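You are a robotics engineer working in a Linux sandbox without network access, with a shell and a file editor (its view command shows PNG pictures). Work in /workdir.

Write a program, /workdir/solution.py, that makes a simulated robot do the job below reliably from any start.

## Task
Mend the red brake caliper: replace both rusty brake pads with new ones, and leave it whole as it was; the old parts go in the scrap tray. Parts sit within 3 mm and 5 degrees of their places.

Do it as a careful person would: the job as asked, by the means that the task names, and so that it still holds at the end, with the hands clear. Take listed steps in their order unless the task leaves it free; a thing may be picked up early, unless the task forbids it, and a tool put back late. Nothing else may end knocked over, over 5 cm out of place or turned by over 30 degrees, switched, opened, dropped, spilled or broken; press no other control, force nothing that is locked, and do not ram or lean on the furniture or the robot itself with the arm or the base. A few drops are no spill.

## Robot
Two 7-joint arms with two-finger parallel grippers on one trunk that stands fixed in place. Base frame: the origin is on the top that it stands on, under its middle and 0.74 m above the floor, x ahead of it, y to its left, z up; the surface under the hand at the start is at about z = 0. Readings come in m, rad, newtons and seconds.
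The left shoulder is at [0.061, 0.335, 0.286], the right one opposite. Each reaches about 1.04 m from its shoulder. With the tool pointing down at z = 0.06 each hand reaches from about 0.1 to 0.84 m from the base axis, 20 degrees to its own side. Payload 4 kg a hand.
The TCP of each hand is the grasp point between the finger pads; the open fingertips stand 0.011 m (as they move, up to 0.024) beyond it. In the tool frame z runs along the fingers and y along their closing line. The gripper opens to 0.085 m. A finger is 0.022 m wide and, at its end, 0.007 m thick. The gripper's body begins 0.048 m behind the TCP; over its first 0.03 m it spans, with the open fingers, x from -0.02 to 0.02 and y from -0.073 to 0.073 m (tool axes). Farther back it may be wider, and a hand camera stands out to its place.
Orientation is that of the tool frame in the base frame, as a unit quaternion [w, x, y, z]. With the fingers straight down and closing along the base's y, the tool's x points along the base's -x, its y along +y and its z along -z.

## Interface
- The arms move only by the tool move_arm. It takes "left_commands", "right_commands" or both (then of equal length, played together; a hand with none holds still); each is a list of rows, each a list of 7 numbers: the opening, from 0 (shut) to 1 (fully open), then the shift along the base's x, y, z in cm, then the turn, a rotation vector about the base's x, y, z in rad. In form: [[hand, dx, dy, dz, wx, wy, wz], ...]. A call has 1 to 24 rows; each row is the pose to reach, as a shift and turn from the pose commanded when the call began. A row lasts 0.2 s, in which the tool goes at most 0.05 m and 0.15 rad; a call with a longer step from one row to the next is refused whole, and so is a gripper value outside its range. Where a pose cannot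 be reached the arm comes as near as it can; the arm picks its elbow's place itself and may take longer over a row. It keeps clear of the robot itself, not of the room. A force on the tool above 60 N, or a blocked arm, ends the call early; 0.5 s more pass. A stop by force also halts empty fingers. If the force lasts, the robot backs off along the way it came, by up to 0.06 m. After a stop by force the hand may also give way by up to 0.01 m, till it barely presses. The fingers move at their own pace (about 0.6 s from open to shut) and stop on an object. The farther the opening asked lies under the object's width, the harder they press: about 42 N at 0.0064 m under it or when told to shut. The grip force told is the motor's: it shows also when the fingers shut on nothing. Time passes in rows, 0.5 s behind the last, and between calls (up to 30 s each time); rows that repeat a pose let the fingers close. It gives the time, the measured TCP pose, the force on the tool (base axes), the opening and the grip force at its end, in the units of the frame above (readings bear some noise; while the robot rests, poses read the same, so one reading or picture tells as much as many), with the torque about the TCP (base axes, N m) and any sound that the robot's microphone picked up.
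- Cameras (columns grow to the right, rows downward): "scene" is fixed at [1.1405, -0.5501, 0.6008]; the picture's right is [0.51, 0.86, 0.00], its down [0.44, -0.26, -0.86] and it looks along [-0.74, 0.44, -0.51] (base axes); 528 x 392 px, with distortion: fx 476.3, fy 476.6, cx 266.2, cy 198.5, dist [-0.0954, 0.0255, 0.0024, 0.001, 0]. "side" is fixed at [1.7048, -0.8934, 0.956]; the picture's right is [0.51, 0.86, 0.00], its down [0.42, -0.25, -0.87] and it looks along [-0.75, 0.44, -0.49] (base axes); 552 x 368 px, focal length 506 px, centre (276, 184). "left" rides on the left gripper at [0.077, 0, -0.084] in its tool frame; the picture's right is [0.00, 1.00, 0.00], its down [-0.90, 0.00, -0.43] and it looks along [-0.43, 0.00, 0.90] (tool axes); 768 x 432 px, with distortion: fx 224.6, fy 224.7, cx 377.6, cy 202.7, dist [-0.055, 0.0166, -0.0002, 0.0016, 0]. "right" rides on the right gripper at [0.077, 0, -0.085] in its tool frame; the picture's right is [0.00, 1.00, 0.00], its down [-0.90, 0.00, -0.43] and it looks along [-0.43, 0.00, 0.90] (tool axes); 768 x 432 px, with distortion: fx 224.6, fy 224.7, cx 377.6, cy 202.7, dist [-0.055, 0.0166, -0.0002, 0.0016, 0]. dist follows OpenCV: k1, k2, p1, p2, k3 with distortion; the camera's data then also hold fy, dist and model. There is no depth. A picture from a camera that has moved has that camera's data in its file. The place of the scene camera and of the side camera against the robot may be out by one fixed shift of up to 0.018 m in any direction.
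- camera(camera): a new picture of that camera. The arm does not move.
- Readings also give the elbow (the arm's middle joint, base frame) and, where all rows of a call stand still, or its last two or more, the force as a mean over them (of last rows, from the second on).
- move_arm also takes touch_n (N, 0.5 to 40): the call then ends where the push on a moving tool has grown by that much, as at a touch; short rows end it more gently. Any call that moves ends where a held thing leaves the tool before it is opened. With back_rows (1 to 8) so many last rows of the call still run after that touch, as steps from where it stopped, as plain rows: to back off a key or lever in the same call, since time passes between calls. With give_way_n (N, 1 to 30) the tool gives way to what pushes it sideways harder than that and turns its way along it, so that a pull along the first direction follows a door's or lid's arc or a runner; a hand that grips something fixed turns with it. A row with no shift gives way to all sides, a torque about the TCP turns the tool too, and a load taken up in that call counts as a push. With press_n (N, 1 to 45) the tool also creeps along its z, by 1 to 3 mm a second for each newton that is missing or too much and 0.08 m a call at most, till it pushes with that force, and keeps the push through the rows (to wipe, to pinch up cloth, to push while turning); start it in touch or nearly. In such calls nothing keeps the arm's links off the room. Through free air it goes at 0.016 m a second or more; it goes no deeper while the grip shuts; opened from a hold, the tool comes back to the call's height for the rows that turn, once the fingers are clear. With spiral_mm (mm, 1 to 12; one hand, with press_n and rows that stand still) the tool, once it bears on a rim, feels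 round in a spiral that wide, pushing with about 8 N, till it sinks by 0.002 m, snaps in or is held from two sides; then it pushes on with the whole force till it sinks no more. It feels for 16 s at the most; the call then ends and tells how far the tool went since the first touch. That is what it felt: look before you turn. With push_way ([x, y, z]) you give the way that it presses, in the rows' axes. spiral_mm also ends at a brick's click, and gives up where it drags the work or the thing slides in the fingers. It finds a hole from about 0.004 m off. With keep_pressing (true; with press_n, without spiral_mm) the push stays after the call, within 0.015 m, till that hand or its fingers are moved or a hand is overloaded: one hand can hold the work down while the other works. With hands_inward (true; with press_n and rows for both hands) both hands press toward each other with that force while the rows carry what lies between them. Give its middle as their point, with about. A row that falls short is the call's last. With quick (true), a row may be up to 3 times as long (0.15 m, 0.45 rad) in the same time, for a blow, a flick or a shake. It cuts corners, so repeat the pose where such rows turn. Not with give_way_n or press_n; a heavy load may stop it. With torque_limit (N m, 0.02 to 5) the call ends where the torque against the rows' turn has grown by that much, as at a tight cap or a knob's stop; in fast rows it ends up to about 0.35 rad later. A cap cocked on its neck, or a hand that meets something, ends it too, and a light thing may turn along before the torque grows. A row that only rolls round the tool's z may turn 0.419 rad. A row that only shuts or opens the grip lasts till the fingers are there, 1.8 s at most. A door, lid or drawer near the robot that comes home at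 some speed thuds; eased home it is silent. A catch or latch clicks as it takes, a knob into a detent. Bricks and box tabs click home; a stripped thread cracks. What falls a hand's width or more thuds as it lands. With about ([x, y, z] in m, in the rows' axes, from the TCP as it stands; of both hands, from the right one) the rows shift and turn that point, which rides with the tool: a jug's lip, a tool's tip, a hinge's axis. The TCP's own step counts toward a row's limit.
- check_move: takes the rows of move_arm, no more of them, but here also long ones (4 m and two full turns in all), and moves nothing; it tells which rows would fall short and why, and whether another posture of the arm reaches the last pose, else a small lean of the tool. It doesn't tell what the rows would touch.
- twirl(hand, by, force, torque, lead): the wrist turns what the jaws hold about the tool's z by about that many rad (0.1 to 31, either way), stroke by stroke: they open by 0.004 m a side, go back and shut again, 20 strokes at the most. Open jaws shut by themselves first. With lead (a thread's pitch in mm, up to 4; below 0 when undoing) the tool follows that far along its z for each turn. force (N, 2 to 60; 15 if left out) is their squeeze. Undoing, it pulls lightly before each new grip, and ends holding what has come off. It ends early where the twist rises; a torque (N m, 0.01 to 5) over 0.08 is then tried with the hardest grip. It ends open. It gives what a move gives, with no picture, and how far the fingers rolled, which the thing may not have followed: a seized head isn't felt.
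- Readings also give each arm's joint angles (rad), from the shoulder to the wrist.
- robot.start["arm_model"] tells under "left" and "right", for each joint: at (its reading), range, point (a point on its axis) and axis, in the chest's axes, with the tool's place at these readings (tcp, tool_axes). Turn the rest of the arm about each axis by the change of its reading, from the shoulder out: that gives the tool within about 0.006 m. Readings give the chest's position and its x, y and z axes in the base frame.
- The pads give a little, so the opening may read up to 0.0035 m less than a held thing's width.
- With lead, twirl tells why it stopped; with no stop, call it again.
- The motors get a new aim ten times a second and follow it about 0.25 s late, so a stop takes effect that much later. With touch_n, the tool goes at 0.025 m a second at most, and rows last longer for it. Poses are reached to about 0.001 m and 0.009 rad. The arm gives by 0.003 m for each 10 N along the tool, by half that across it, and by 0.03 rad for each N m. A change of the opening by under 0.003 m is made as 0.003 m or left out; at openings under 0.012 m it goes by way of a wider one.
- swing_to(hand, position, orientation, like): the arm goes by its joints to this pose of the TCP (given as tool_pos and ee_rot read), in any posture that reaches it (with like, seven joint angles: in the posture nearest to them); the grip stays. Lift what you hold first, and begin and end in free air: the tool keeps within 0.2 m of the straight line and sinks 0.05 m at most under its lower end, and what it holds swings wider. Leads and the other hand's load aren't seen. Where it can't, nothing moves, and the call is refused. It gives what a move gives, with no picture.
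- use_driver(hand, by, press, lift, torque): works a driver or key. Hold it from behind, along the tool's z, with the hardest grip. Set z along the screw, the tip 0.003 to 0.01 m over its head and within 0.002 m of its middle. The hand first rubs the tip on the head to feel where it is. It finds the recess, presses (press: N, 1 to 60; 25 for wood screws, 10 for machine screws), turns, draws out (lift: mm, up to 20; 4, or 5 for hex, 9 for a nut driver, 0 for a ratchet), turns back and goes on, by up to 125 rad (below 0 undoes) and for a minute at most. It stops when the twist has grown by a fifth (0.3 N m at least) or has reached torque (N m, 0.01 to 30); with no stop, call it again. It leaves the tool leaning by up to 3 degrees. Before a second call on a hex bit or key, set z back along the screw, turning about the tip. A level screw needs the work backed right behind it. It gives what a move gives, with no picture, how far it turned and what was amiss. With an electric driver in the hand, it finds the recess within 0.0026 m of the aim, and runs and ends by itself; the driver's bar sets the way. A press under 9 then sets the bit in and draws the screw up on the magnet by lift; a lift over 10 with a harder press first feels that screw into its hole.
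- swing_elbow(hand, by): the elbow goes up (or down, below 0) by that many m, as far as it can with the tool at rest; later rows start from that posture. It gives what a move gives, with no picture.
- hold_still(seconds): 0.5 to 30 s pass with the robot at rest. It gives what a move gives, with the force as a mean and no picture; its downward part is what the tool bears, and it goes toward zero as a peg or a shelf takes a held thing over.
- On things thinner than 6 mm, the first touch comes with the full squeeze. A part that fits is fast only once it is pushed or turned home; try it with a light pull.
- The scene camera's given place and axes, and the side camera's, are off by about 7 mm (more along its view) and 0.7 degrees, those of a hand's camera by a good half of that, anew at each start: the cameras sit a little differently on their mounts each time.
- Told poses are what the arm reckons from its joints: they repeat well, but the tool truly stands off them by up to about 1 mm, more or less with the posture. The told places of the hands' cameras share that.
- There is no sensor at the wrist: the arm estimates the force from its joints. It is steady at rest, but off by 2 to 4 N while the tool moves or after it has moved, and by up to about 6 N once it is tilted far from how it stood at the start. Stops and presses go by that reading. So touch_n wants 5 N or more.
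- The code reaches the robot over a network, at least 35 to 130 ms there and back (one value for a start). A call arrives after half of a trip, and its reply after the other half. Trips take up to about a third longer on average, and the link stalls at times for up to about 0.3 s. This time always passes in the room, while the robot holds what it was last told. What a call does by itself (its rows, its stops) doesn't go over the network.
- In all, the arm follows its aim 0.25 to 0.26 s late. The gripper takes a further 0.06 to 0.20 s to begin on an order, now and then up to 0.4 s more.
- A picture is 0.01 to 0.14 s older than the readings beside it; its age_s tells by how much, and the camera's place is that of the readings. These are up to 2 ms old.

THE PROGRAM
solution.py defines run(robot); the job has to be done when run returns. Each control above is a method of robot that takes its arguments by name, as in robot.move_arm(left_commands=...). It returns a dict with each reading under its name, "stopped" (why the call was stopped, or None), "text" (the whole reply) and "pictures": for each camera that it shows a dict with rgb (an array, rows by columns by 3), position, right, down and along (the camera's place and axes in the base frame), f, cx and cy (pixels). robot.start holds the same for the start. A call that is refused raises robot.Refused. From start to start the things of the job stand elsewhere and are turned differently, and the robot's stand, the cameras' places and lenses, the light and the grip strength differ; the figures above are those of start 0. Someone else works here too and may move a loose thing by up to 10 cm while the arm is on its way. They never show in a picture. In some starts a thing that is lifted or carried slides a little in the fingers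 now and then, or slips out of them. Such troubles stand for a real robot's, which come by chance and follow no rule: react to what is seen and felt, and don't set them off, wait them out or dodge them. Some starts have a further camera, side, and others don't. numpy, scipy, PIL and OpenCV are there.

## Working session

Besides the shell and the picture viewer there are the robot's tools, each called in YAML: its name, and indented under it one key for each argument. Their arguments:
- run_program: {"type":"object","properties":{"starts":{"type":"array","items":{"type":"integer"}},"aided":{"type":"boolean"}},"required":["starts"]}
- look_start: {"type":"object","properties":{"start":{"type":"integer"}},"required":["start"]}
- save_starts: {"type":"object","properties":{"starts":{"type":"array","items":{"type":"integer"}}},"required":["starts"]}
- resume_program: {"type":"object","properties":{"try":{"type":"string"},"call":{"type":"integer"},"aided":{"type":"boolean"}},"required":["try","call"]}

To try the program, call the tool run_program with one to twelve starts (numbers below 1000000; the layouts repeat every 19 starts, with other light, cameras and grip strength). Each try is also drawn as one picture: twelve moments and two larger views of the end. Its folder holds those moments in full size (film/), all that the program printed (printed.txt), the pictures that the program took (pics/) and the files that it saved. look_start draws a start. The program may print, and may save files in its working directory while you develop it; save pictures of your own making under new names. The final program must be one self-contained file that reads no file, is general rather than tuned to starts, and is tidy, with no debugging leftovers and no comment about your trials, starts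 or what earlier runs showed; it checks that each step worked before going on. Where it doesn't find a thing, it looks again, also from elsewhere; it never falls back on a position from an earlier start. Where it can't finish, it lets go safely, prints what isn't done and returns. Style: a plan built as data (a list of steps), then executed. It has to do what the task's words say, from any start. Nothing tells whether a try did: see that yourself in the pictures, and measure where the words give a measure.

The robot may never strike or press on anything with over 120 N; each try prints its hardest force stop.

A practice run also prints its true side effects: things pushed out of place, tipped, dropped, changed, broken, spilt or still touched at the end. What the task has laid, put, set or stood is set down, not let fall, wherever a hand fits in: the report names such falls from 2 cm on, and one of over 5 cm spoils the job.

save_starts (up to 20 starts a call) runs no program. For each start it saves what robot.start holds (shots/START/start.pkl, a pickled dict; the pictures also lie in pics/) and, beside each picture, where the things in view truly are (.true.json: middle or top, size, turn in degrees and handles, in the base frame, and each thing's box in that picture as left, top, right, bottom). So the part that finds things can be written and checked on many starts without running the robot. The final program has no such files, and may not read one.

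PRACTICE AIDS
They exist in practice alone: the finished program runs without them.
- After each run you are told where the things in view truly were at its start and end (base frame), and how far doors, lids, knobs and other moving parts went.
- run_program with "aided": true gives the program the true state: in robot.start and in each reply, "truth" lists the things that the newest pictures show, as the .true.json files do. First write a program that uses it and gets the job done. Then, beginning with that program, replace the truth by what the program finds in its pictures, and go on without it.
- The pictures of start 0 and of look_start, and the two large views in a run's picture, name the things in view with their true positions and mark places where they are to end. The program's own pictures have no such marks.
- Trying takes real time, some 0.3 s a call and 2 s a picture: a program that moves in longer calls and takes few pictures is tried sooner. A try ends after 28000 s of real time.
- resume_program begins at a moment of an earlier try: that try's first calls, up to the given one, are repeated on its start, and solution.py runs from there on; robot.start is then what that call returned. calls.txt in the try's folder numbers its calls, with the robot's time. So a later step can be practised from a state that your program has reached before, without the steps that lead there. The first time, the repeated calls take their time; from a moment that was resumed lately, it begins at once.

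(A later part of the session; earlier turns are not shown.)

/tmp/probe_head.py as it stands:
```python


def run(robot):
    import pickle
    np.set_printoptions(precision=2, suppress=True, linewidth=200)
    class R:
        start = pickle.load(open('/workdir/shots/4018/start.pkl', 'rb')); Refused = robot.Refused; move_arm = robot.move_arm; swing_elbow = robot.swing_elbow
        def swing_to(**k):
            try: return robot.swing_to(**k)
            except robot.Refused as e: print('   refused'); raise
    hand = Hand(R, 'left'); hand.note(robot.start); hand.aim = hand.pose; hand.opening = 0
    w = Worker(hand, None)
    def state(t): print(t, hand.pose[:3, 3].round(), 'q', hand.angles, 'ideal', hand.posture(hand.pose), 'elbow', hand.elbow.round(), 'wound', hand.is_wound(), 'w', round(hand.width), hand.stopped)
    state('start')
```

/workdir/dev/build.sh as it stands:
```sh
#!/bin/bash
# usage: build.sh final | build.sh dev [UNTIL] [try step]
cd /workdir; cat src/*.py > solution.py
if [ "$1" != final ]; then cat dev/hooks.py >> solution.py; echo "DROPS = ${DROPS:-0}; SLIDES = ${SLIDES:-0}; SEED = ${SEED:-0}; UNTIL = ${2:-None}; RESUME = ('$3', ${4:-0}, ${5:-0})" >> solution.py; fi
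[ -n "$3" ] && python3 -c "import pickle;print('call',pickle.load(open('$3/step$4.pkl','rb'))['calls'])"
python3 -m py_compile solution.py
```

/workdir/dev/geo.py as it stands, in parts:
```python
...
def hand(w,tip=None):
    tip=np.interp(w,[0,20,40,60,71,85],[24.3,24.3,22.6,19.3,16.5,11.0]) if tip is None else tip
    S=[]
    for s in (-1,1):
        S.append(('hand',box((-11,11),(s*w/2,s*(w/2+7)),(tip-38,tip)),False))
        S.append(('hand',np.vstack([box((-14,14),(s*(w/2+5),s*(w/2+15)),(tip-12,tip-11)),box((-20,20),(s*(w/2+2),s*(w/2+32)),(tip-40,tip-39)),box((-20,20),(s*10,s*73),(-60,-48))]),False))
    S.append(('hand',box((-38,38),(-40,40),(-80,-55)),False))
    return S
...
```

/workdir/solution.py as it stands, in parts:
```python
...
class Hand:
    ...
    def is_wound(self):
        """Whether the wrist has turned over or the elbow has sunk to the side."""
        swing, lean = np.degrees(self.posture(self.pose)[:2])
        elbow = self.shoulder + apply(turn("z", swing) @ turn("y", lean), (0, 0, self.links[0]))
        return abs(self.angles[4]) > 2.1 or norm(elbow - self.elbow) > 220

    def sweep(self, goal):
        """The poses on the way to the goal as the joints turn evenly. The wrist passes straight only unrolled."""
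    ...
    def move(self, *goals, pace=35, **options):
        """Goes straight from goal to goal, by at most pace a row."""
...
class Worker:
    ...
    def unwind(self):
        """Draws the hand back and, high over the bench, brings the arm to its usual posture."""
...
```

resume_program:
  try: "057_start4018"
  call: 637

```text
start 4018: the program ran to its end; ended at 1249 s after 6 calls; force stops 0; side effects: bc clip is still touched; picture: runs/063_start4018/film.png
truly, at the start (base frame, m): new brake pad middle [0.802, 0.155, 0.036], turned 180.0 degrees; new brake pad middle [0.738, 0.155, 0.036], turned 180.0 degrees; cross spring middle [0.53, 0.135, 0.095], turned 180.0 degrees; pad pin middle [0.528, 0.162, 0.096], turned 88.0 degrees; pad pin middle [0.528, 0.108, 0.096], turned 88.0 degrees; pin clip middle [0.571, 0.135, 0.106], turned 180.0 degrees; rusty brake pad middle [0.552, 0.135, 0.072], turned 180.0 degrees; rusty brake pad middle [0.508, 0.135, 0.072], turned 0.0 degrees; scrap top [0.227, 0.252, 0.004], turned 170.0 degrees; leaflet middle [0.63, -0.085, 0.133], turned -164.0 degrees; scrap tray middle [0.227, 0.252, 0.015], turned 170.0 degrees
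truly, at the end (base frame, m): new brake pad middle [0.549, 0.134, 0.072], turned 180.0 degrees; new brake pad middle [0.511, 0.136, 0.072], turned 0.0 degrees; cross spring middle [0.53, 0.135, 0.095], turned 180.0 degrees; pad pin middle [0.528, 0.162, 0.096], turned -87.0 degrees; pad pin middle [0.528, 0.108, 0.096], turned 92.0 degrees; pin clip middle [0.753, 0.094, 0.602], turned -131.0 degrees; rusty brake pad middle [0.262, 0.233, 0.008], turned 54.0 degrees; rusty brake pad middle [0.19, 0.259, 0.008], turned -134.0 degrees; scrap top [0.227, 0.252, 0.004], turned 170.0 degrees
start [728.  99. 515.] q [-1.23  0.44  1.15  1.51  2.57 -0.24  0.1 ] ideal [-0.48  0.29  0.    1.49  1.12  0.38  1.84] elbow [129. 160. 665.] wound True w 20 None
   refused
   refused
   refused
unwound [722.  94. 611.] q [-0.95  0.25  0.59  1.54  1.88  0.24 -1.57] ideal [-0.5   0.23  0.    1.53 -1.28 -0.38  1.71] elbow [128. 246. 693.] wound False w 20 None
```

View /workdir/runs/057_start4018/pics/939_left.png

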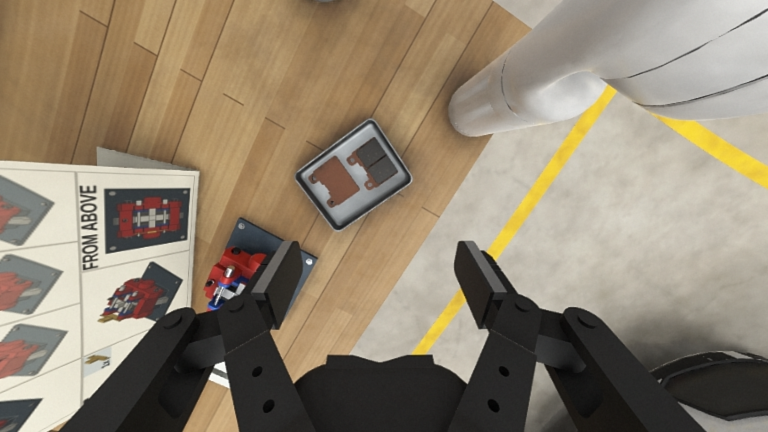

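```bash
cd /workdir && cat src/*.py /tmp/probe_head.py > solution.py; cat >> solution.py <<'EOF'
    w.unwind(); state('unwound')
    home = w.home()
    print(hand.move(*hand.sweep(home))); state('swept')
    if hand.is_wound():
        w.unwind(); state('unwound')
        print(hand.move(*hand.sweep(home))); state('swept')
EOF
```

```text
(no output)
```

resume_program:
  try: "057_start4018"
  call: 637

```text
start 4018: the program ran to its end; ended at 1256 s after 8 calls; force stops 0; side effects: bc clip is still touched; picture: runs/064_start4018/film.png
truly, at the start (base frame, m): new brake pad middle [0.802, 0.155, 0.036], turned 180.0 degrees; new brake pad middle [0.738, 0.155, 0.036], turned 180.0 degrees; cross spring middle [0.53, 0.135, 0.095], turned 180.0 degrees; pad pin middle [0.528, 0.162, 0.096], turned 88.0 degrees; pad pin middle [0.528, 0.108, 0.096], turned 88.0 degrees; pin clip middle [0.571, 0.135, 0.106], turned 180.0 degrees; rusty brake pad middle [0.552, 0.135, 0.072], turned 180.0 degrees; rusty brake pad middle [0.508, 0.135, 0.072], turned 0.0 degrees; scrap top [0.227, 0.252, 0.004], turned 170.0 degrees; leaflet middle [0.63, -0.085, 0.133], turned -164.0 degrees; scrap tray middle [0.227, 0.252, 0.015], turned 170.0 degrees
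truly, at the end (base frame, m): new brake pad middle [0.549, 0.134, 0.072], turned 180.0 degrees; new brake pad middle [0.511, 0.136, 0.072], turned 0.0 degrees; cross spring middle [0.53, 0.135, 0.095], turned 180.0 degrees; pad pin middle [0.528, 0.162, 0.096], turned -87.0 degrees; pad pin middle [0.528, 0.108, 0.096], turned 92.0 degrees; pin clip middle [0.45, 0.192, 0.319], turned -20.0 degrees; rusty brake pad middle [0.262, 0.233, 0.008], turned 54.0 degrees; rusty brake pad middle [0.19, 0.259, 0.008], turned -134.0 degrees; scrap top [0.227, 0.252, 0.004], turned 170.0 degrees; leaflet middle [0.63, -0.085, 0.133], turned -164.0 degrees; scrap tray middle [0.227, 0.252, 0.015], turned 170.0 degrees
start [728.  99. 515.] q [-1.23  0.44  1.15  1.51  2.57 -0.24  0.1 ] ideal [-0.48  0.29  0.    1.49  1.12  0.38  1.84] elbow [129. 160. 665.] wound True w 20 None
   refused
   refused
   refused
unwound [723.  94. 608.] q [-0.95  0.25  0.6   1.55  1.88  0.23 -1.57] ideal [-0.5   0.24  0.    1.53 -1.29 -0.38  1.71] elbow [128. 245. 692.] wound False w 20 None
True
swept [456. 190. 350.] q [-0.52  0.26  0.25  1.42 -0.06  1.47  0.07] ideal [-0.34  0.26  0.    1.42  0.    1.47 -0.  ] elbow [157. 280. 692.] wound False w 20 None
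```

```bash
cd /workdir && dev/build.sh final && cmp solution.py dev/builds/solution_064.py && python3 dev/lint.py && tail -5 solution.py
```

```text
unused def run
    except (GiveUp, Mishap, robot.Refused) as reason:
        print(f"Stopped, because {reason}. Not done: {'; '.join(step.words for step in remaining)}.")
    finally:
        if job.worker:
            job.withdraw()
```

run_program:
  starts: [4026,4027,4028,4029,4030,4031,4032,4033,4034,4035,4036,4037]

```text
start 4026: the program ran to its end; ended at 1187 s after 588 calls; force stops 0; side effects: none; picture: runs/065_start4026/film.png
truly, at the start (base frame, m): new brake pad middle [0.198, -0.155, 0.036], turned 0.0 degrees; new brake pad middle [0.262, -0.155, 0.036], turned 0.0 degrees; cross spring middle [0.47, -0.135, 0.095], turned 0.0 degrees; pad pin middle [0.472, -0.162, 0.096], turned -92.0 degrees; pad pin middle [0.472, -0.108, 0.096], turned -92.0 degrees; pin clip middle [0.429, -0.135, 0.106], turned 0.0 degrees; rusty brake pad middle [0.448, -0.135, 0.072], turned 0.0 degrees; rusty brake pad middle [0.492, -0.135, 0.072], turned 180.0 degrees; scrap top [0.686, -0.244, 0.004], turned -10.0 degrees; leaflet middle [0.566, 0.148, 0.133], turned 16.0 degrees
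truly, at the end (base frame, m): new brake pad middle [0.489, -0.135, 0.072], turned 180.0 degrees; new brake pad middle [0.452, -0.136, 0.072], turned 0.0 degrees; cross spring middle [0.47, -0.135, 0.095], turned 0.0 degrees; pad pin middle [0.472, -0.162, 0.096], turned -90.0 degrees; pad pin middle [0.472, -0.108, 0.096], turned 90.0 degrees; pin clip middle [0.429, -0.135, 0.106], turned 0.0 degrees; rusty brake pad middle [0.732, -0.243, 0.008], turned -4.0 degrees; rusty brake pad middle [0.664, -0.242, 0.008], turned -3.0 degrees; scrap top [0.686, -0.244, 0.004], turned -10.0 degrees; leaflet middle [0.566, 0.148, 0.133], turned 16.0 degrees; scrap tray middle [0.686, -0.244, 0.015], turned -10.0 degrees
Both pads are replaced and the caliper is whole again.

start 4027: the program ran to its end; ended at 1503 s after 793 calls; force stops 0; side effects: none; picture: runs/065_start4027/film.png
truly, at the start (base frame, m): new brake pad middle [0.802, 0.155, 0.036], turned 180.0 degrees; new brake pad middle [0.738, 0.155, 0.036], turned 180.0 degrees; cross spring middle [0.53, 0.135, 0.095], turned 180.0 degrees; pad pin middle [0.528, 0.162, 0.096], turned 88.0 degrees; pad pin middle [0.528, 0.108, 0.096], turned 88.0 degrees; pin clip middle [0.571, 0.135, 0.106], turned 180.0 degrees; rusty brake pad middle [0.552, 0.135, 0.072], turned 180.0 degrees; rusty brake pad middle [0.508, 0.135, 0.072], turned 0.0 degrees; scrap top [0.256, 0.256, 0.004], turned -154.0 degrees; leaflet middle [0.452, -0.143, 0.133], turned -169.0 degrees; scrap tray middle [0.256, 0.256, 0.015], turned -154.0 degrees
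truly, at the end (base frame, m): new brake pad middle [0.549, 0.135, 0.072], turned -180.0 degrees; new brake pad middle [0.511, 0.135, 0.072], turned 0.0 degrees; cross spring middle [0.53, 0.135, 0.095], turned -179.0 degrees; pad pin middle [0.528, 0.162, 0.096], turned -91.0 degrees; pad pin middle [0.528, 0.108, 0.096], turned -90.0 degrees; pin clip middle [0.571, 0.135, 0.106], turned 180.0 degrees; rusty brake pad middle [0.225, 0.229, 0.011], turned 26.0 degrees; rusty brake pad middle [0.275, 0.285, 0.008], turned 56.0 degrees; scrap top [0.256, 0.256, 0.004], turned -154.0 degrees; leaflet middle [0.452, -0.143, 0.133], turned -169.0 degrees; scrap tray middle [0.256, 0.256, 0.015], turned -154.0 degrees
Both pads are replaced and the caliper is whole again.

start 4028: the program ran to its end; ended at 1170 s after 599 calls; force stops 0; side effects: none; picture: runs/065_start4028/film.png
truly, at the start (base frame, m): new brake pad middle [0.198, -0.155, 0.036], turned 0.0 degrees; new brake pad middle [0.262, -0.155, 0.036], turned 0.0 degrees; cross spring middle [0.47, -0.135, 0.095], turned 0.0 degrees; pad pin middle [0.472, -0.162, 0.096], turned -92.0 degrees; pad pin middle [0.472, -0.108, 0.096], turned -92.0 degrees; pin clip middle [0.429, -0.135, 0.106], turned 0.0 degrees; rusty brake pad middle [0.448, -0.135, 0.072], turned 0.0 degrees; rusty brake pad middle [0.492, -0.135, 0.072], turned 180.0 degrees; scrap top [0.729, -0.093, 0.004], turned -26.0 degrees; leaflet middle [0.569, 0.152, 0.133], turned -4.0 degrees; scrap tray middle [0.729, -0.093, 0.015], turned -26.0 degrees
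truly, at the end (base frame, m): new brake pad middle [0.489, -0.135, 0.072], turned -180.0 degrees; new brake pad middle [0.451, -0.135, 0.072], turned 0.0 degrees; cross spring middle [0.47, -0.135, 0.095], turned 0.0 degrees; pad pin middle [0.471, -0.162, 0.096], turned -88.0 degrees; pad pin middle [0.472, -0.108, 0.096], turned -89.0 degrees; pin clip middle [0.429, -0.135, 0.106], turned 0.0 degrees; rusty brake pad middle [0.688, -0.086, 0.008], turned -28.0 degrees; rusty brake pad middle [0.759, -0.101, 0.008], turned 64.0 degrees; scrap top [0.729, -0.093, 0.004], turned -26.0 degrees; leaflet middle [0.569, 0.152, 0.133], turned -4.0 degrees
Both pads are replaced and the caliper is whole again.

start 4029: the program ran to its end; ended at 2037 s after 1024 calls; force stops 0; side effects: none; picture: runs/065_start4029/film.png
truly, at the start (base frame, m): new brake pad middle [0.145, 0.202, 0.036], turned -90.0 degrees; new brake pad middle [0.145, 0.138, 0.036], turned -90.0 degrees; cross spring middle [0.165, -0.07, 0.095], turned -90.0 degrees; pad pin middle [0.138, -0.072, 0.096], turned 178.0 degrees; pad pin middle [0.192, -0.072, 0.096], turned 178.0 degrees; pin clip middle [0.165, -0.029, 0.106], turned -90.0 degrees; rusty brake pad middle [0.165, -0.048, 0.072], turned -90.0 degrees; rusty brake pad middle [0.165, -0.092, 0.072], turned 90.0 degrees; scrap top [0.224, -0.352, 0.004], turned -105.0 degrees; leaflet middle [0.43, 0.022, 0.133], turned -89.0 degrees; scrap tray middle [0.224, -0.352, 0.015], turned -105.0 degrees
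truly, at the end (base frame, m): new brake pad middle [0.165, -0.051, 0.072], turned -90.0 degrees; new brake pad middle [0.165, -0.088, 0.072], turned 89.0 degrees; cross spring middle [0.166, -0.07, 0.095], turned -90.0 degrees; pad pin middle [0.138, -0.072, 0.096], turned 179.0 degrees; pad pin middle [0.192, -0.072, 0.096], turned 0.0 degrees; pin clip middle [0.165, -0.029, 0.106], turned -90.0 degrees; rusty brake pad middle [0.245, -0.317, 0.008], turned -112.0 degrees; rusty brake pad middle [0.196, -0.376, 0.008], turned 168.0 degrees; scrap top [0.224, -0.352, 0.004], turned -105.0 degrees; leaflet middle [0.43, 0.022, 0.133], turned -89.0 degrees
Both pads are replaced and the caliper is whole again.

start 4030: the program ran to its end; ended at 1296 s after 669 calls; force stops 0; side effects: none; picture: runs/065_start4030/film.png
truly, at the start (base frame, m): new brake pad middle [0.198, -0.155, 0.036], turned 0.0 degrees; new brake pad middle [0.262, -0.155, 0.036], turned 0.0 degrees; cross spring middle [0.47, -0.135, 0.095], turned 0.0 degrees; pad pin middle [0.472, -0.162, 0.096], turned -92.0 degrees; pad pin middle [0.472, -0.108, 0.096], turned -92.0 degrees; pin clip middle [0.429, -0.135, 0.106], turned 0.0 degrees; rusty brake pad middle [0.448, -0.135, 0.072], turned 0.0 degrees; rusty brake pad middle [0.492, -0.135, 0.072], turned 180.0 degrees; scrap top [0.692, -0.103, 0.004], turned 31.0 degrees; leaflet middle [0.515, 0.154, 0.133], turned -9.0 degrees
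truly, at the end (base frame, m): new brake pad middle [0.489, -0.135, 0.072], turned -180.0 degrees; new brake pad middle [0.452, -0.135, 0.072], turned -1.0 degrees; cross spring middle [0.471, -0.135, 0.095], turned 0.0 degrees; pad pin middle [0.471, -0.162, 0.096], turned -90.0 degrees; pad pin middle [0.471, -0.108, 0.096], turned 90.0 degrees; pin clip middle [0.429, -0.135, 0.106], turned -1.0 degrees; rusty brake pad middle [0.668, -0.132, 0.008], turned 136.0 degrees; rusty brake pad middle [0.721, -0.09, 0.008], turned 136.0 degrees; scrap top [0.692, -0.103, 0.004], turned 31.0 degrees; leaflet middle [0.515, 0.154, 0.133], turned -9.0 degrees; scrap tray middle [0.692, -0.103, 0.015], turned 31.0 degrees
Both pads are replaced and the caliper is whole again.

start 4031: the program ran to its end; ended at 1307 s after 679 calls; force stops 0; side effects: none; picture: runs/065_start4031/film.png
truly, at the start (base frame, m): new brake pad middle [0.198, -0.155, 0.036], turned 0.0 degrees; new brake pad middle [0.262, -0.155, 0.036], turned 0.0 degrees; cross spring middle [0.47, -0.135, 0.095], turned 0.0 degrees; pad pin middle [0.472, -0.162, 0.096], turned -92.0 degrees; pad pin middle [0.472, -0.108, 0.096], turned -92.0 degrees; pin clip middle [0.429, -0.135, 0.106], turned 0.0 degrees; rusty brake pad middle [0.448, -0.135, 0.072], turned 0.0 degrees; rusty brake pad middle [0.492, -0.135, 0.072], turned 180.0 degrees; scrap top [0.68, -0.135, 0.004], turned -20.0 degrees; leaflet middle [0.415, 0.112, 0.133], turned -11.0 degrees; scrap tray middle [0.68, -0.135, 0.015], turned -20.0 degrees
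truly, at the end (base frame, m): new brake pad middle [0.489, -0.135, 0.072], turned -180.0 degrees; new brake pad middle [0.451, -0.135, 0.072], turned 0.0 degrees; cross spring middle [0.47, -0.136, 0.095], turned 0.0 degrees; pad pin middle [0.472, -0.162, 0.096], turned -90.0 degrees; pad pin middle [0.472, -0.108, 0.096], turned 72.0 degrees; pin clip middle [0.429, -0.135, 0.106], turned 0.0 degrees; rusty brake pad middle [0.646, -0.137, 0.011], turned 28.0 degrees; rusty brake pad middle [0.718, -0.128, 0.008], turned 78.0 degrees; scrap top [0.68, -0.135, 0.004], turned -20.0 degrees; leaflet middle [0.415, 0.112, 0.133], turned -11.0 degrees; scrap tray middle [0.68, -0.135, 0.015], turned -20.0 degrees
Both pads are replaced and the caliper is whole again.

start 4032: the program ran to its end; ended at 1219 s after 630 calls; force stops 0; side effects: none; picture: runs/065_start4032/film.png
truly, at the start (base frame, m): new brake pad middle [0.198, -0.155, 0.036], turned 0.0 degrees; new brake pad middle [0.262, -0.155, 0.036], turned 0.0 degrees; cross spring middle [0.47, -0.135, 0.095], turned 0.0 degrees; pad pin middle [0.472, -0.162, 0.096], turned -92.0 degrees; pad pin middle [0.472, -0.108, 0.096], turned -92.0 degrees; pin clip middle [0.429, -0.135, 0.106], turned 0.0 degrees; rusty brake pad middle [0.448, -0.135, 0.072], turned 0.0 degrees; rusty brake pad middle [0.492, -0.135, 0.072], turned 180.0 degrees; scrap top [0.699, -0.152, 0.004], turned 28.0 degrees; leaflet middle [0.419, 0.154, 0.133], turned 17.0 degrees
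truly, at the end (base frame, m): new brake pad middle [0.489, -0.136, 0.072], turned 180.0 degrees; new brake pad middle [0.451, -0.136, 0.072], turned 0.0 degrees; cross spring middle [0.47, -0.135, 0.095], turned 0.0 degrees; pad pin middle [0.471, -0.162, 0.096], turned -87.0 degrees; pad pin middle [0.471, -0.108, 0.096], turned 91.0 degrees; pin clip middle [0.429, -0.135, 0.106], turned 0.0 degrees; rusty brake pad middle [0.728, -0.125, 0.011], turned -153.0 degrees; rusty brake pad middle [0.68, -0.17, 0.008], turned -146.0 degrees; scrap top [0.699, -0.152, 0.004], turned 28.0 degrees; leaflet middle [0.419, 0.154, 0.133], turned 17.0 degrees; scrap tray middle [0.699, -0.152, 0.015], turned 28.0 degrees
Both pads are replaced and the caliper is whole again.

start 4033: the program ran to its end; ended at 1945 s after 967 calls; force stops 0; side effects: none; picture: runs/065_start4033/film.png
truly, at the start (base frame, m): new brake pad middle [0.198, -0.155, 0.036], turned 0.0 degrees; new brake pad middle [0.262, -0.155, 0.036], turned 0.0 degrees; cross spring middle [0.47, -0.135, 0.095], turned 0.0 degrees; pad pin middle [0.472, -0.162, 0.096], turned -92.0 degrees; pad pin middle [0.472, -0.108, 0.096], turned -92.0 degrees; pin clip middle [0.429, -0.135, 0.106], turned 0.0 degrees; rusty brake pad middle [0.448, -0.135, 0.072], turned 0.0 degrees; rusty brake pad middle [0.492, -0.135, 0.072], turned 180.0 degrees; scrap top [0.727, -0.183, 0.004], turned 33.0 degrees; leaflet middle [0.47, 0.13, 0.133], turned -8.0 degrees
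truly, at the end (base frame, m): new brake pad middle [0.489, -0.135, 0.072], turned -180.0 degrees; new brake pad middle [0.451, -0.135, 0.072], turned 0.0 degrees; cross spring middle [0.47, -0.134, 0.095], turned 1.0 degrees; pad pin middle [0.472, -0.162, 0.096], turned -88.0 degrees; pad pin middle [0.473, -0.108, 0.096], turned -89.0 degrees; pin clip middle [0.429, -0.135, 0.106], turned 0.0 degrees; rusty brake pad middle [0.773, -0.166, 0.011], turned -147.0 degrees; rusty brake pad middle [0.713, -0.192, 0.008], turned -129.0 degrees; scrap top [0.727, -0.183, 0.004], turned 33.0 degrees; leaflet middle [0.47, 0.13, 0.133], turned -8.0 degrees
Both pads are replaced and the caliper is whole again.

start 4034: the program ran to its end; ended at 1700 s after 892 calls; force stops 0; side effects: none; picture: runs/065_start4034/film.png
truly, at the start (base frame, m): new brake pad middle [0.802, 0.155, 0.036], turned 180.0 degrees; new brake pad middle [0.738, 0.155, 0.036], turned 180.0 degrees; cross spring middle [0.53, 0.135, 0.095], turned 180.0 degrees; pad pin middle [0.528, 0.162, 0.096], turned 88.0 degrees; pad pin middle [0.528, 0.108, 0.096], turned 88.0 degrees; pin clip middle [0.571, 0.135, 0.106], turned 180.0 degrees; rusty brake pad middle [0.552, 0.135, 0.072], turned 180.0 degrees; rusty brake pad middle [0.508, 0.135, 0.072], turned 0.0 degrees; scrap top [0.256, 0.244, 0.004], turned -162.0 degrees; leaflet middle [0.57, -0.138, 0.133], turned -169.0 degrees; scrap tray middle [0.256, 0.244, 0.015], turned -162.0 degrees
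truly, at the end (base frame, m): new brake pad middle [0.549, 0.135, 0.072], turned 180.0 degrees; new brake pad middle [0.511, 0.135, 0.072], turned 0.0 degrees; cross spring middle [0.53, 0.135, 0.095], turned 180.0 degrees; pad pin middle [0.528, 0.162, 0.096], turned -92.0 degrees; pad pin middle [0.528, 0.108, 0.096], turned -90.0 degrees; pin clip middle [0.571, 0.135, 0.106], turned 180.0 degrees; rusty brake pad middle [0.222, 0.22, 0.011], turned 18.0 degrees; rusty brake pad middle [0.279, 0.27, 0.008], turned 49.0 degrees; scrap top [0.255, 0.244, 0.004], turned -162.0 degrees; scrap tray middle [0.255, 0.244, 0.015], turned -162.0 degrees; leaflet middle [0.57, -0.138, 0.133], turned -169.0 degrees
Both pads are replaced and the caliper is whole again.

start 4035: the program ran to its end; ended at 1299 s after 706 calls; force stops 0; side effects: none; picture: runs/065_start4035/film.png
truly, at the start (base frame, m): new brake pad middle [0.198, -0.155, 0.036], turned 0.0 degrees; new brake pad middle [0.262, -0.155, 0.036], turned 0.0 degrees; cross spring middle [0.47, -0.135, 0.095], turned 0.0 degrees; pad pin middle [0.472, -0.162, 0.096], turned -92.0 degrees; pad pin middle [0.472, -0.108, 0.096], turned -92.0 degrees; pin clip middle [0.429, -0.135, 0.106], turned 0.0 degrees; rusty brake pad middle [0.448, -0.135, 0.072], turned 0.0 degrees; rusty brake pad middle [0.492, -0.135, 0.072], turned 180.0 degrees; scrap top [0.785, -0.157, 0.004], turned -2.0 degrees; leaflet middle [0.521, 0.155, 0.133], turned 6.0 degrees; scrap tray middle [0.785, -0.157, 0.015], turned -2.0 degrees
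truly, at the end (base frame, m): new brake pad middle [0.489, -0.135, 0.072], turned -180.0 degrees; new brake pad middle [0.451, -0.135, 0.072], turned 0.0 degrees; cross spring middle [0.47, -0.136, 0.095], turned 0.0 degrees; pad pin middle [0.471, -0.162, 0.096], turned 88.0 degrees; pad pin middle [0.472, -0.108, 0.096], turned -89.0 degrees; pin clip middle [0.429, -0.135, 0.106], turned 0.0 degrees; rusty brake pad middle [0.833, -0.176, 0.008], turned -2.0 degrees; rusty brake pad middle [0.759, -0.151, 0.008], turned 78.0 degrees; scrap top [0.785, -0.157, 0.004], turned -2.0 degrees; leaflet middle [0.521, 0.155, 0.133], turned 6.0 degrees
Both pads are replaced and the caliper is whole again.

start 4036: the program ran to its end; ended at 1376 s after 726 calls; force stops 0; side effects: none; picture: runs/065_start4036/film.png
truly, at the start (base frame, m): new brake pad middle [0.802, 0.155, 0.036], turned 180.0 degrees; new brake pad middle [0.738, 0.155, 0.036], turned 180.0 degrees; cross spring middle [0.53, 0.135, 0.095], turned 180.0 degrees; pad pin middle [0.528, 0.162, 0.096], turned 88.0 degrees; pad pin middle [0.528, 0.108, 0.096], turned 88.0 degrees; pin clip middle [0.571, 0.135, 0.106], turned 180.0 degrees; rusty brake pad middle [0.552, 0.135, 0.072], turned 180.0 degrees; rusty brake pad middle [0.508, 0.135, 0.072], turned 0.0 degrees; scrap top [0.292, 0.253, 0.004], turned -170.0 degrees; scrap tray middle [0.292, 0.253, 0.015], turned -170.0 degrees; leaflet middle [0.605, -0.166, 0.133], turned -166.0 degrees
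truly, at the end (base frame, m): new brake pad middle [0.549, 0.135, 0.072], turned -180.0 degrees; new brake pad middle [0.511, 0.135, 0.072], turned 0.0 degrees; cross spring middle [0.53, 0.135, 0.095], turned 180.0 degrees; pad pin middle [0.528, 0.162, 0.096], turned 90.0 degrees; pad pin middle [0.527, 0.108, 0.096], turned -93.0 degrees; pin clip middle [0.571, 0.135, 0.106], turned 179.0 degrees; rusty brake pad middle [0.256, 0.234, 0.009], turned 11.0 degrees; rusty brake pad middle [0.32, 0.268, 0.008], turned 113.0 degrees; scrap top [0.292, 0.253, 0.004], turned -170.0 degrees; scrap tray middle [0.292, 0.253, 0.015], turned -170.0 degrees; leaflet middle [0.605, -0.166, 0.133], turned -166.0 degrees
Both pads are replaced and the caliper is whole again.

start 4037: the program ran to its end; ended at 1834 s after 979 calls; force stops 0; side effects: none; picture: runs/065_start4037/film.png
truly, at the start (base frame, m): new brake pad middle [0.802, 0.155, 0.036], turned 180.0 degrees; new brake pad middle [0.738, 0.155, 0.036], turned 180.0 degrees; cross spring middle [0.53, 0.135, 0.095], turned 180.0 degrees; pad pin middle [0.528, 0.162, 0.096], turned 88.0 degrees; pad pin middle [0.528, 0.108, 0.096], turned 88.0 degrees; pin clip middle [0.571, 0.135, 0.106], turned 180.0 degrees; rusty brake pad middle [0.552, 0.135, 0.072], turned 180.0 degrees; rusty brake pad middle [0.508, 0.135, 0.072], turned 0.0 degrees; scrap top [0.227, 0.252, 0.004], turned 170.0 degrees; leaflet middle [0.63, -0.085, 0.133], turned -164.0 degrees; scrap tray middle [0.227, 0.252, 0.015], turned 170.0 degrees
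truly, at the end (base frame, m): new brake pad middle [0.549, 0.135, 0.072], turned 180.0 degrees; new brake pad middle [0.511, 0.135, 0.072], turned 0.0 degrees; cross spring middle [0.53, 0.134, 0.095], turned 179.0 degrees; pad pin middle [0.528, 0.162, 0.096], turned -90.0 degrees; pad pin middle [0.528, 0.108, 0.096], turned -91.0 degrees; pin clip middle [0.571, 0.135, 0.106], turned 180.0 degrees; rusty brake pad middle [0.261, 0.258, 0.008], turned 177.0 degrees; rusty brake pad middle [0.188, 0.258, 0.008], turned 128.0 degrees; scrap top [0.227, 0.252, 0.004], turned 170.0 degrees; leaflet middle [0.63, -0.085, 0.133], turned -164.0 degrees; scrap tray middle [0.227, 0.252, 0.015], turned 170.0 degrees
Both pads are replaced and the caliper is whole again.
```

```bash
cd /workdir && cat dev/slips.py | head -30; python3 dev/slips.py runs/065_* 2>&1 | tail -30; python3 - <<'EOF'
import glob, os, cv2, numpy as np
fs = sorted(glob.glob('runs/065_start4031/pics/*.png'), key=lambda f:int(os.path.basename(f).split('_')[0]))
print(fs[-4:])
ims=[cv2.resize(cv2.imread(f)[60:330,230:530],None,fx=2.5,fy=2.5,interpolation=cv2.INTER_CUBIC) for f in fs[-2:]]
cv2.imwrite('/tmp/end4031.png', np.hstack(ims))
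EOF
cmp solution.py runs/065_start4031/solution.py && echo "solution.py is the tested file"; grep -nE "open\(|pickle|imwrite|truth|start [0-9]" solution.py; grep -n "print(" solution.py
```

```text
import glob,re,os,collections
import numpy as np
C=collections.Counter(); N=0; out=[]
for f in sorted(glob.glob('runs/0[234]*/log.txt')):
    r=f.split('/')[1]
    if int(r[:3])<26: continue
    L=open(f).read().split('\n')
    if not any('pull the clip off' in l for l in L): continue
    N+=1; inj=-99; step=''
    lay=int(r.split('start')[1])%19; lay='B' if lay in (6,8,9,12,16,18) else 'C' if lay in (1,15) else 'A'
    for i,l in enumerate(L):
        if '=====' in l: step=l.split('===== ')[1].split(' cpu')[0]
        if 'INJECTED DROP' in l: inj=int(l.split()[0])
        if 'slipped out' in l and 'MISHAP' in l:
            real=int(l.split()[0])-inj>6
            m=next((x for x in L[i:] if ' measure ' in x and 'True' in x),'')
            pos=re.search(r'True \[([^\]]*)\]',m); pos=np.round([float(x) for x in pos.group(1).split()]).astype(int).tolist() if pos else None
            key=re.sub('first |second ','',step); C[key,real]+=1
            if pos and pos[2]<30: out.append((lay,key,'R' if real else 'i',pos))
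print(N,sorted(C.items()))
D=collections.defaultdict(list)
for lay,key,real,pos in out: D[lay,key].append(real+str(tuple(pos[:2])).replace(' ',''))
for k in sorted(D): print(k,' '.join(D[k]))
92 [(('draw the pin', False), 18), (('draw the pin', True), 33), (('fit the new pad', False), 24), (('fit the new pad', True), 9), (('lift the spring off', False), 10), (('pull the clip off', False), 10), (('pull the clip off', True), 1), (('push the pin home', False), 14), (('push the pin home', True), 11), (('put the spring back', False), 10), (('put the spring back', True), 2), (('scrap the old pad', False), 29), (('scrap the old pad', True), 2), (('snap the clip on', False), 11), (('snap the clip on', True), 10)]
('A', 'draw the pin') i(625,-260) i(626,-52) i(602,-88) i(458,48) i(573,-116) i(590,-108) i(574,-95) i(594,-176) i(621,-102) i(568,-114)
('A', 'fit the new pad') i(608,-155) i(333,-153) R(376,-83) i(223,-46) i(333,-114) R(213,-169) R(242,-259) R(121,-161) i(374,-79) i(226,-161)
('A', 'lift the spring off') i(739,-267) i(563,-73) i(325,-48) i(373,-46)
('A', 'pull the clip off') i(593,-217) i(405,32)
('A', 'push the pin home') i(481,-254) R(636,-102) i(680,-119) i(338,-199) i(600,-20) i(409,-215) i(337,-199) i(339,-198)
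('A', 'put the spring back') i(744,-261) i(647,-69) i(261,-77) i(620,-100) i(454,-278) R(286,-23) R(459,-282)
('A', 'scrap the old pad') i(618,18) i(683,-277) i(589,-31) i(666,-269) i(746,-229) i(620,-159) R(620,-161)
('A', 'snap the clip on') i(736,-65) R(941,-223) i(944,-224) R(742,-9) i(635,-265) i(761,-24) R(640,-36) i(658,-254) i(801,-32) i(642,-270) i(643,-254)
('B', 'draw the pin') i(650,116) i(441,158) R(390,140) i(642,19) i(520,227)
('B', 'fit the new pad') i(618,267) R(332,96) i(733,86) i(643,162) i(539,29) i(680,127) i(731,92)
('B', 'lift the spring off') i(400,228)
('B', 'pull the clip off') i(877,10) i(420,210) i(535,17)
('B', 'push the pin home') i(384,95) i(698,163) R(393,137) i(377,120) i(512,241) i(379,61)
('B', 'put the spring back') i(258,110) i(297,76) i(284,82) i(263,111)
('B', 'scrap the old pad') i(347,212) i(383,245) i(330,253)
('B', 'snap the clip on') R(640,152) R(688,266) R(603,267) R(682,304) i(522,3) R(436,50) R(371,-138)
('C', 'draw the pin') i(246,-372) i(239,-196)
('C', 'fit the new pad') R(98,65) i(407,-453)
('C', 'pull the clip off') i(289,-157)
('C', 'push the pin home') i(164,-540) R(88,-104)
('C', 'scrap the old pad') i(233,-226) i(237,-290)
('C', 'snap the clip on') i(446,-577)
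['runs/065_start4031/pics/728_right.png', 'runs/065_start4031/pics/730_right.png', 'runs/065_start4031/pics/732_right.png', 'runs/065_start4031/pics/734_right.png']
solution.py is the tested file
1884:        print("Both pads are replaced and the caliper is whole again.")
1886:        print(f"Stopped, because {reason}. Not done: {'; '.join(step.words for step in remaining)}.")
```

View /tmp/end4031.png

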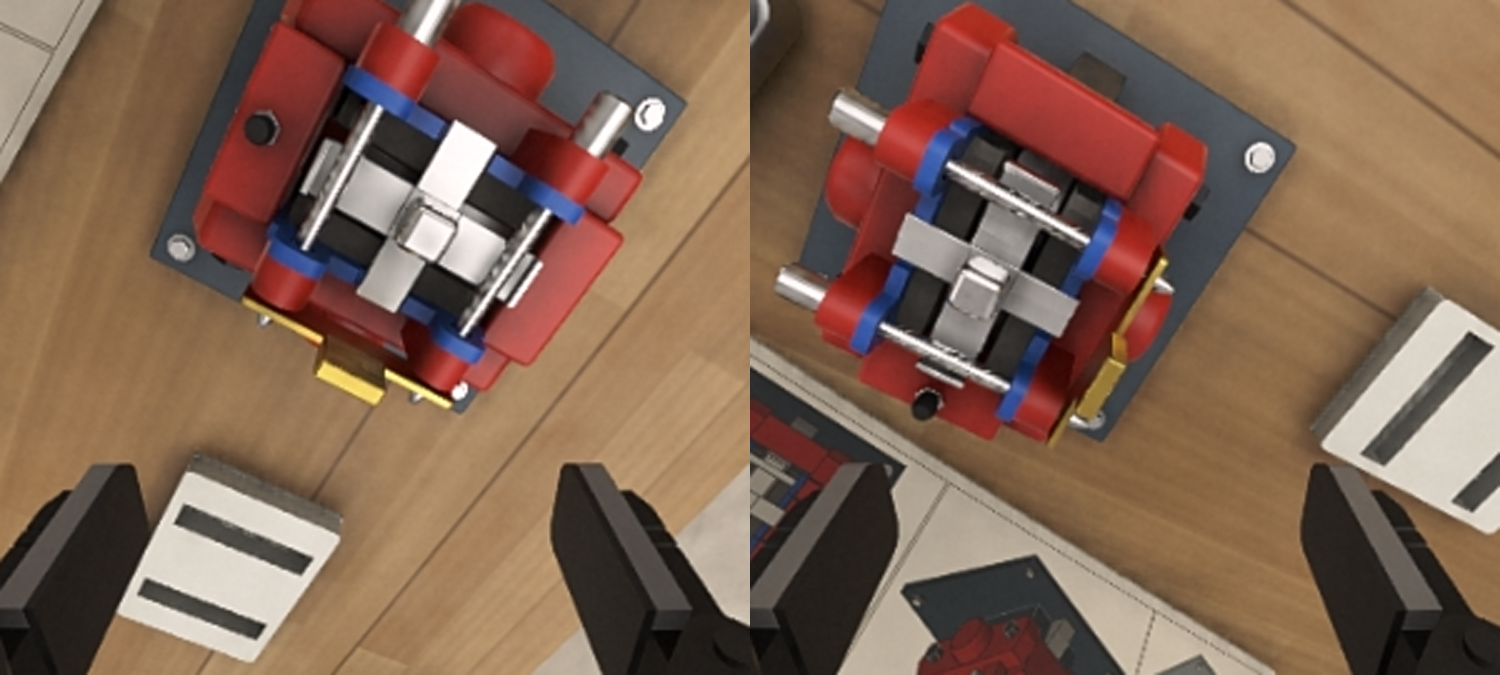

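```bash
cd /workdir && ls runs/065_start4029; awk '{$1="";$2="";$3="";print}' runs/065_*/calls.txt | sort | uniq -c | sort -rn | head; python3 - <<'EOF'
import glob, os, json, numpy as np
for r in sorted(glob.glob('runs/065_*')):
    ns = sorted(int(os.path.basename(f).split('_')[0]) for f in glob.glob(r+'/pics/*.png') if '/000_' not in f)
    groups=[[ns[0]]]
    for a,b in zip(ns,ns[1:]):
        groups[-1].append(b) if b-a<=6 else groups.append([b])
    print(r[-4:], len(ns), [len(g) for g in groups])
EOF
```

```text
calls.txt
film
film.png
pics
printed.txt
solution.py
   8124    move_arm
   1098    camera
     29    swing_to
4026 78 [1, 9, 4, 2, 4, 2, 5, 5, 1, 6, 1, 5, 5, 5, 5, 3, 5, 3, 5, 2]
4027 95 [1, 9, 4, 4, 4, 6, 4, 4, 6, 5, 1, 5, 1, 1, 4, 5, 3, 5, 5, 3, 5, 3, 5, 2]
4028 76 [1, 9, 4, 2, 4, 2, 4, 5, 1, 5, 1, 5, 5, 5, 5, 3, 5, 3, 5, 2]
4029 118 [1, 9, 4, 4, 4, 6, 2, 4, 5, 1, 5, 1, 5, 5, 3, 5, 5, 5, 7, 4, 4, 4, 4, 4, 7, 3, 5, 2]
4030 80 [1, 9, 4, 2, 4, 2, 4, 5, 1, 5, 1, 5, 5, 5, 5, 3, 2, 2, 5, 3, 5, 2]
4031 88 [1, 9, 4, 2, 4, 2, 2, 4, 5, 1, 5, 1, 5, 3, 5, 5, 5, 3, 5, 3, 5, 5, 4]
4032 78 [1, 9, 4, 2, 4, 2, 2, 4, 5, 1, 5, 1, 5, 5, 5, 5, 3, 5, 3, 5, 2]
4033 103 [1, 9, 4, 2, 4, 2, 2, 4, 5, 1, 5, 1, 5, 3, 5, 5, 5, 3, 5, 3, 5, 4, 4, 4, 4, 4, 4]
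4034 106 [1, 9, 4, 4, 4, 6, 2, 4, 5, 1, 5, 1, 1, 4, 5, 7, 3, 5, 5, 5, 7, 3, 5, 3, 5, 2]
4035 78 [1, 9, 4, 2, 4, 2, 2, 4, 5, 1, 5, 1, 5, 5, 5, 5, 3, 5, 3, 5, 2]
4036 89 [1, 9, 4, 2, 4, 2, 2, 4, 5, 1, 6, 1, 5, 5, 3, 5, 5, 3, 5, 3, 5, 5, 4]
4037 109 [1, 9, 4, 4, 4, 6, 4, 4, 6, 5, 1, 5, 1, 5, 5, 3, 5, 5, 3, 2, 2, 2, 2, 2, 2, 2, 5, 3, 5, 2]
```

```bash
cd /workdir && python3 - <<'EOF'
import glob, os, cv2, numpy as np
def groups(s):
    fs = sorted((f for f in glob.glob(f'runs/065_start{s}/pics/*.png') if '/000_' not in f), key=lambda f:int(os.path.basename(f).split('_')[0]))
    n=lambda f:int(os.path.basename(f).split('_')[0]); G=[[fs[0]]]
    for a,b in zip(fs,fs[1:]):
        G[-1].append(b) if n(b)-n(a)<=6 else G.append([b])
    return G
picks=[(4027,4),(4027,5),(4027,14),(4029,4),(4029,17),(4029,18),(4029,19),(4029,21),(4029,24),(4031,21),(4033,21),(4033,22),(4033,24),(4033,26),(4034,13),(4034,19),(4034,20),(4036,21),(4037,20),(4037,24)]
ims=[]
for s,g in picks:
    f=groups(s)[g][0]; im=cv2.resize(cv2.imread(f)[85:325,228:528],None,fx=1.25,fy=1.25)
    cv2.putText(im,f'{s} #{os.path.basename(f)[:-4]}',(5,20),0,0.6,(0,0,0),4);cv2.putText(im,f'{s} #{os.path.basename(f)[:-4]}',(5,20),0,0.6,(255,255,255),1); ims.append(im)
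cv2.imwrite('/tmp/retries.png',np.vstack([np.hstack(ims[i:i+5]) for i in range(0,20,5)]))
EOF
```

```text
(no output)
```

View /tmp/retries.png

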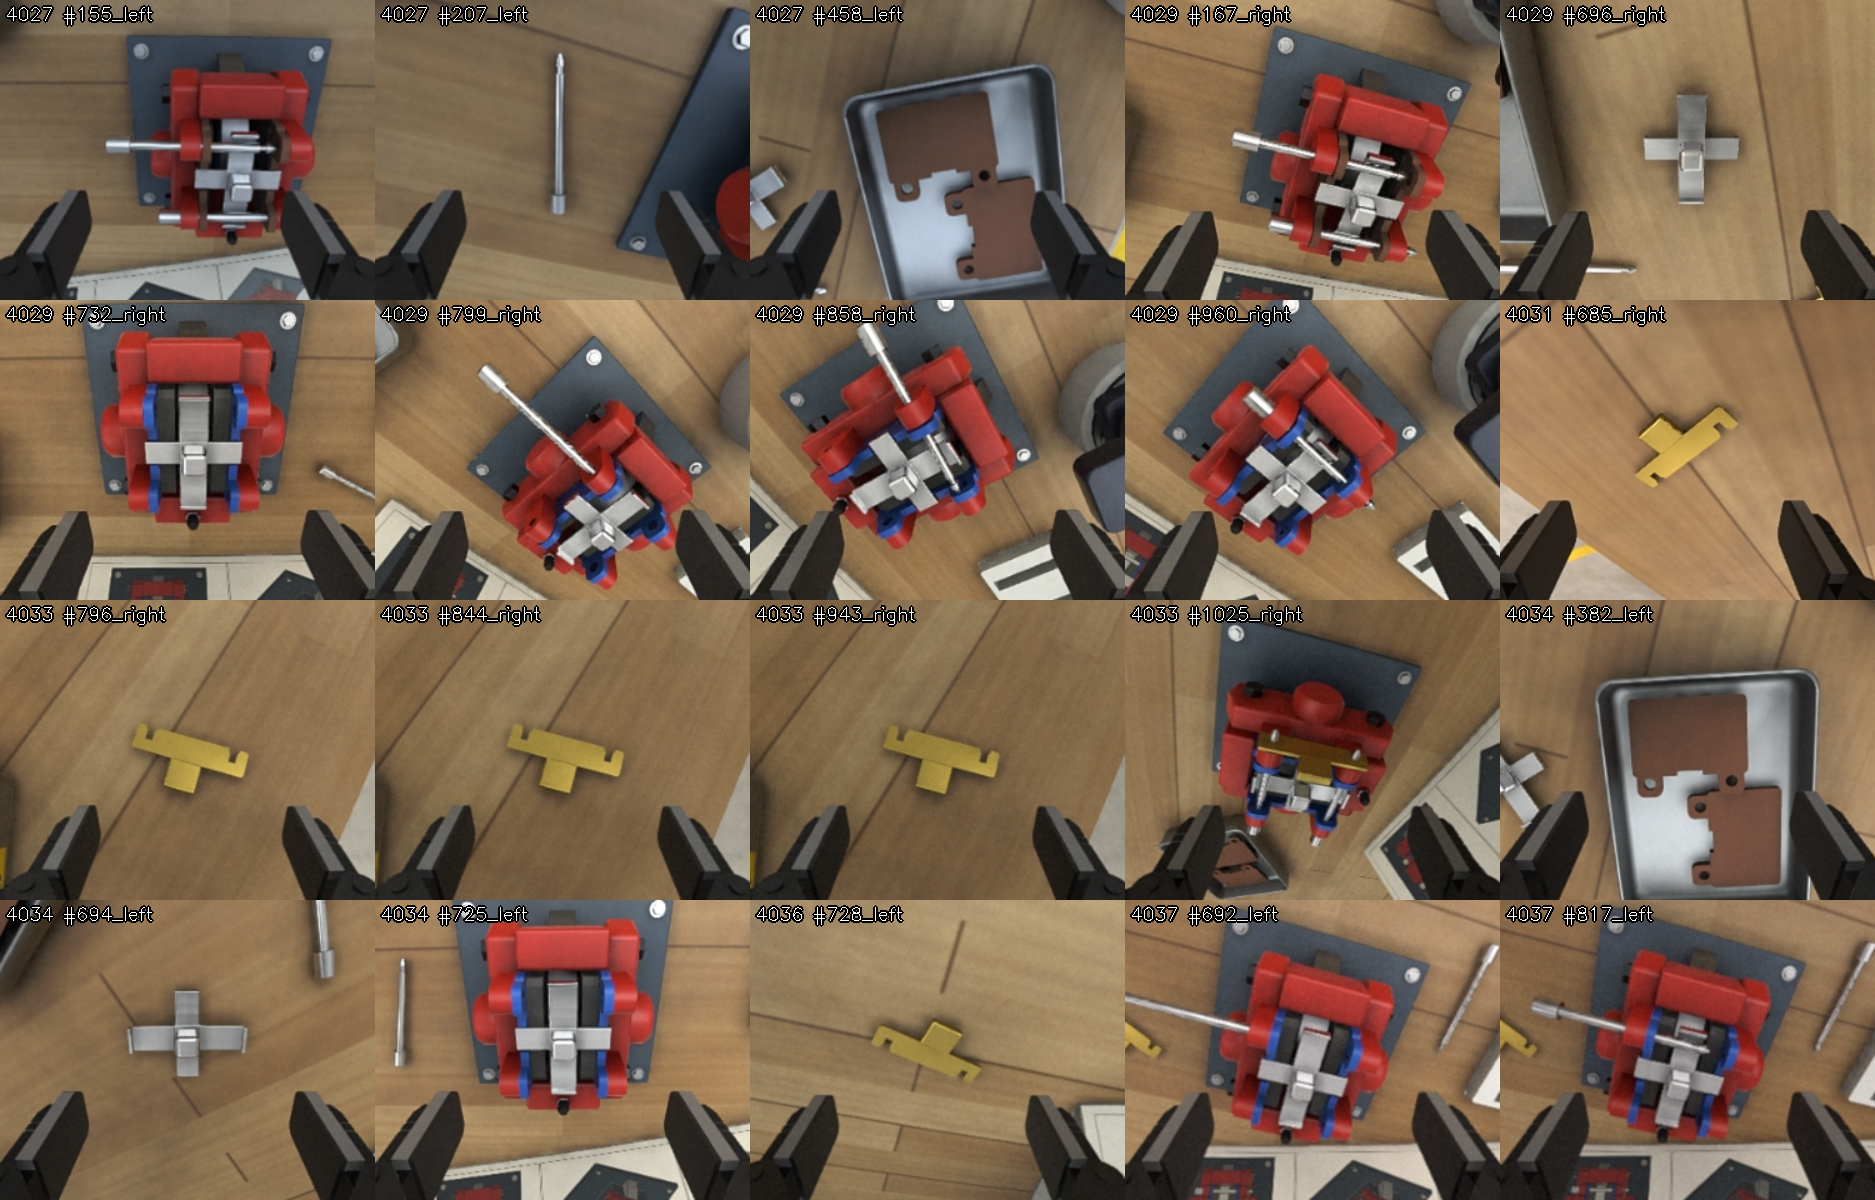

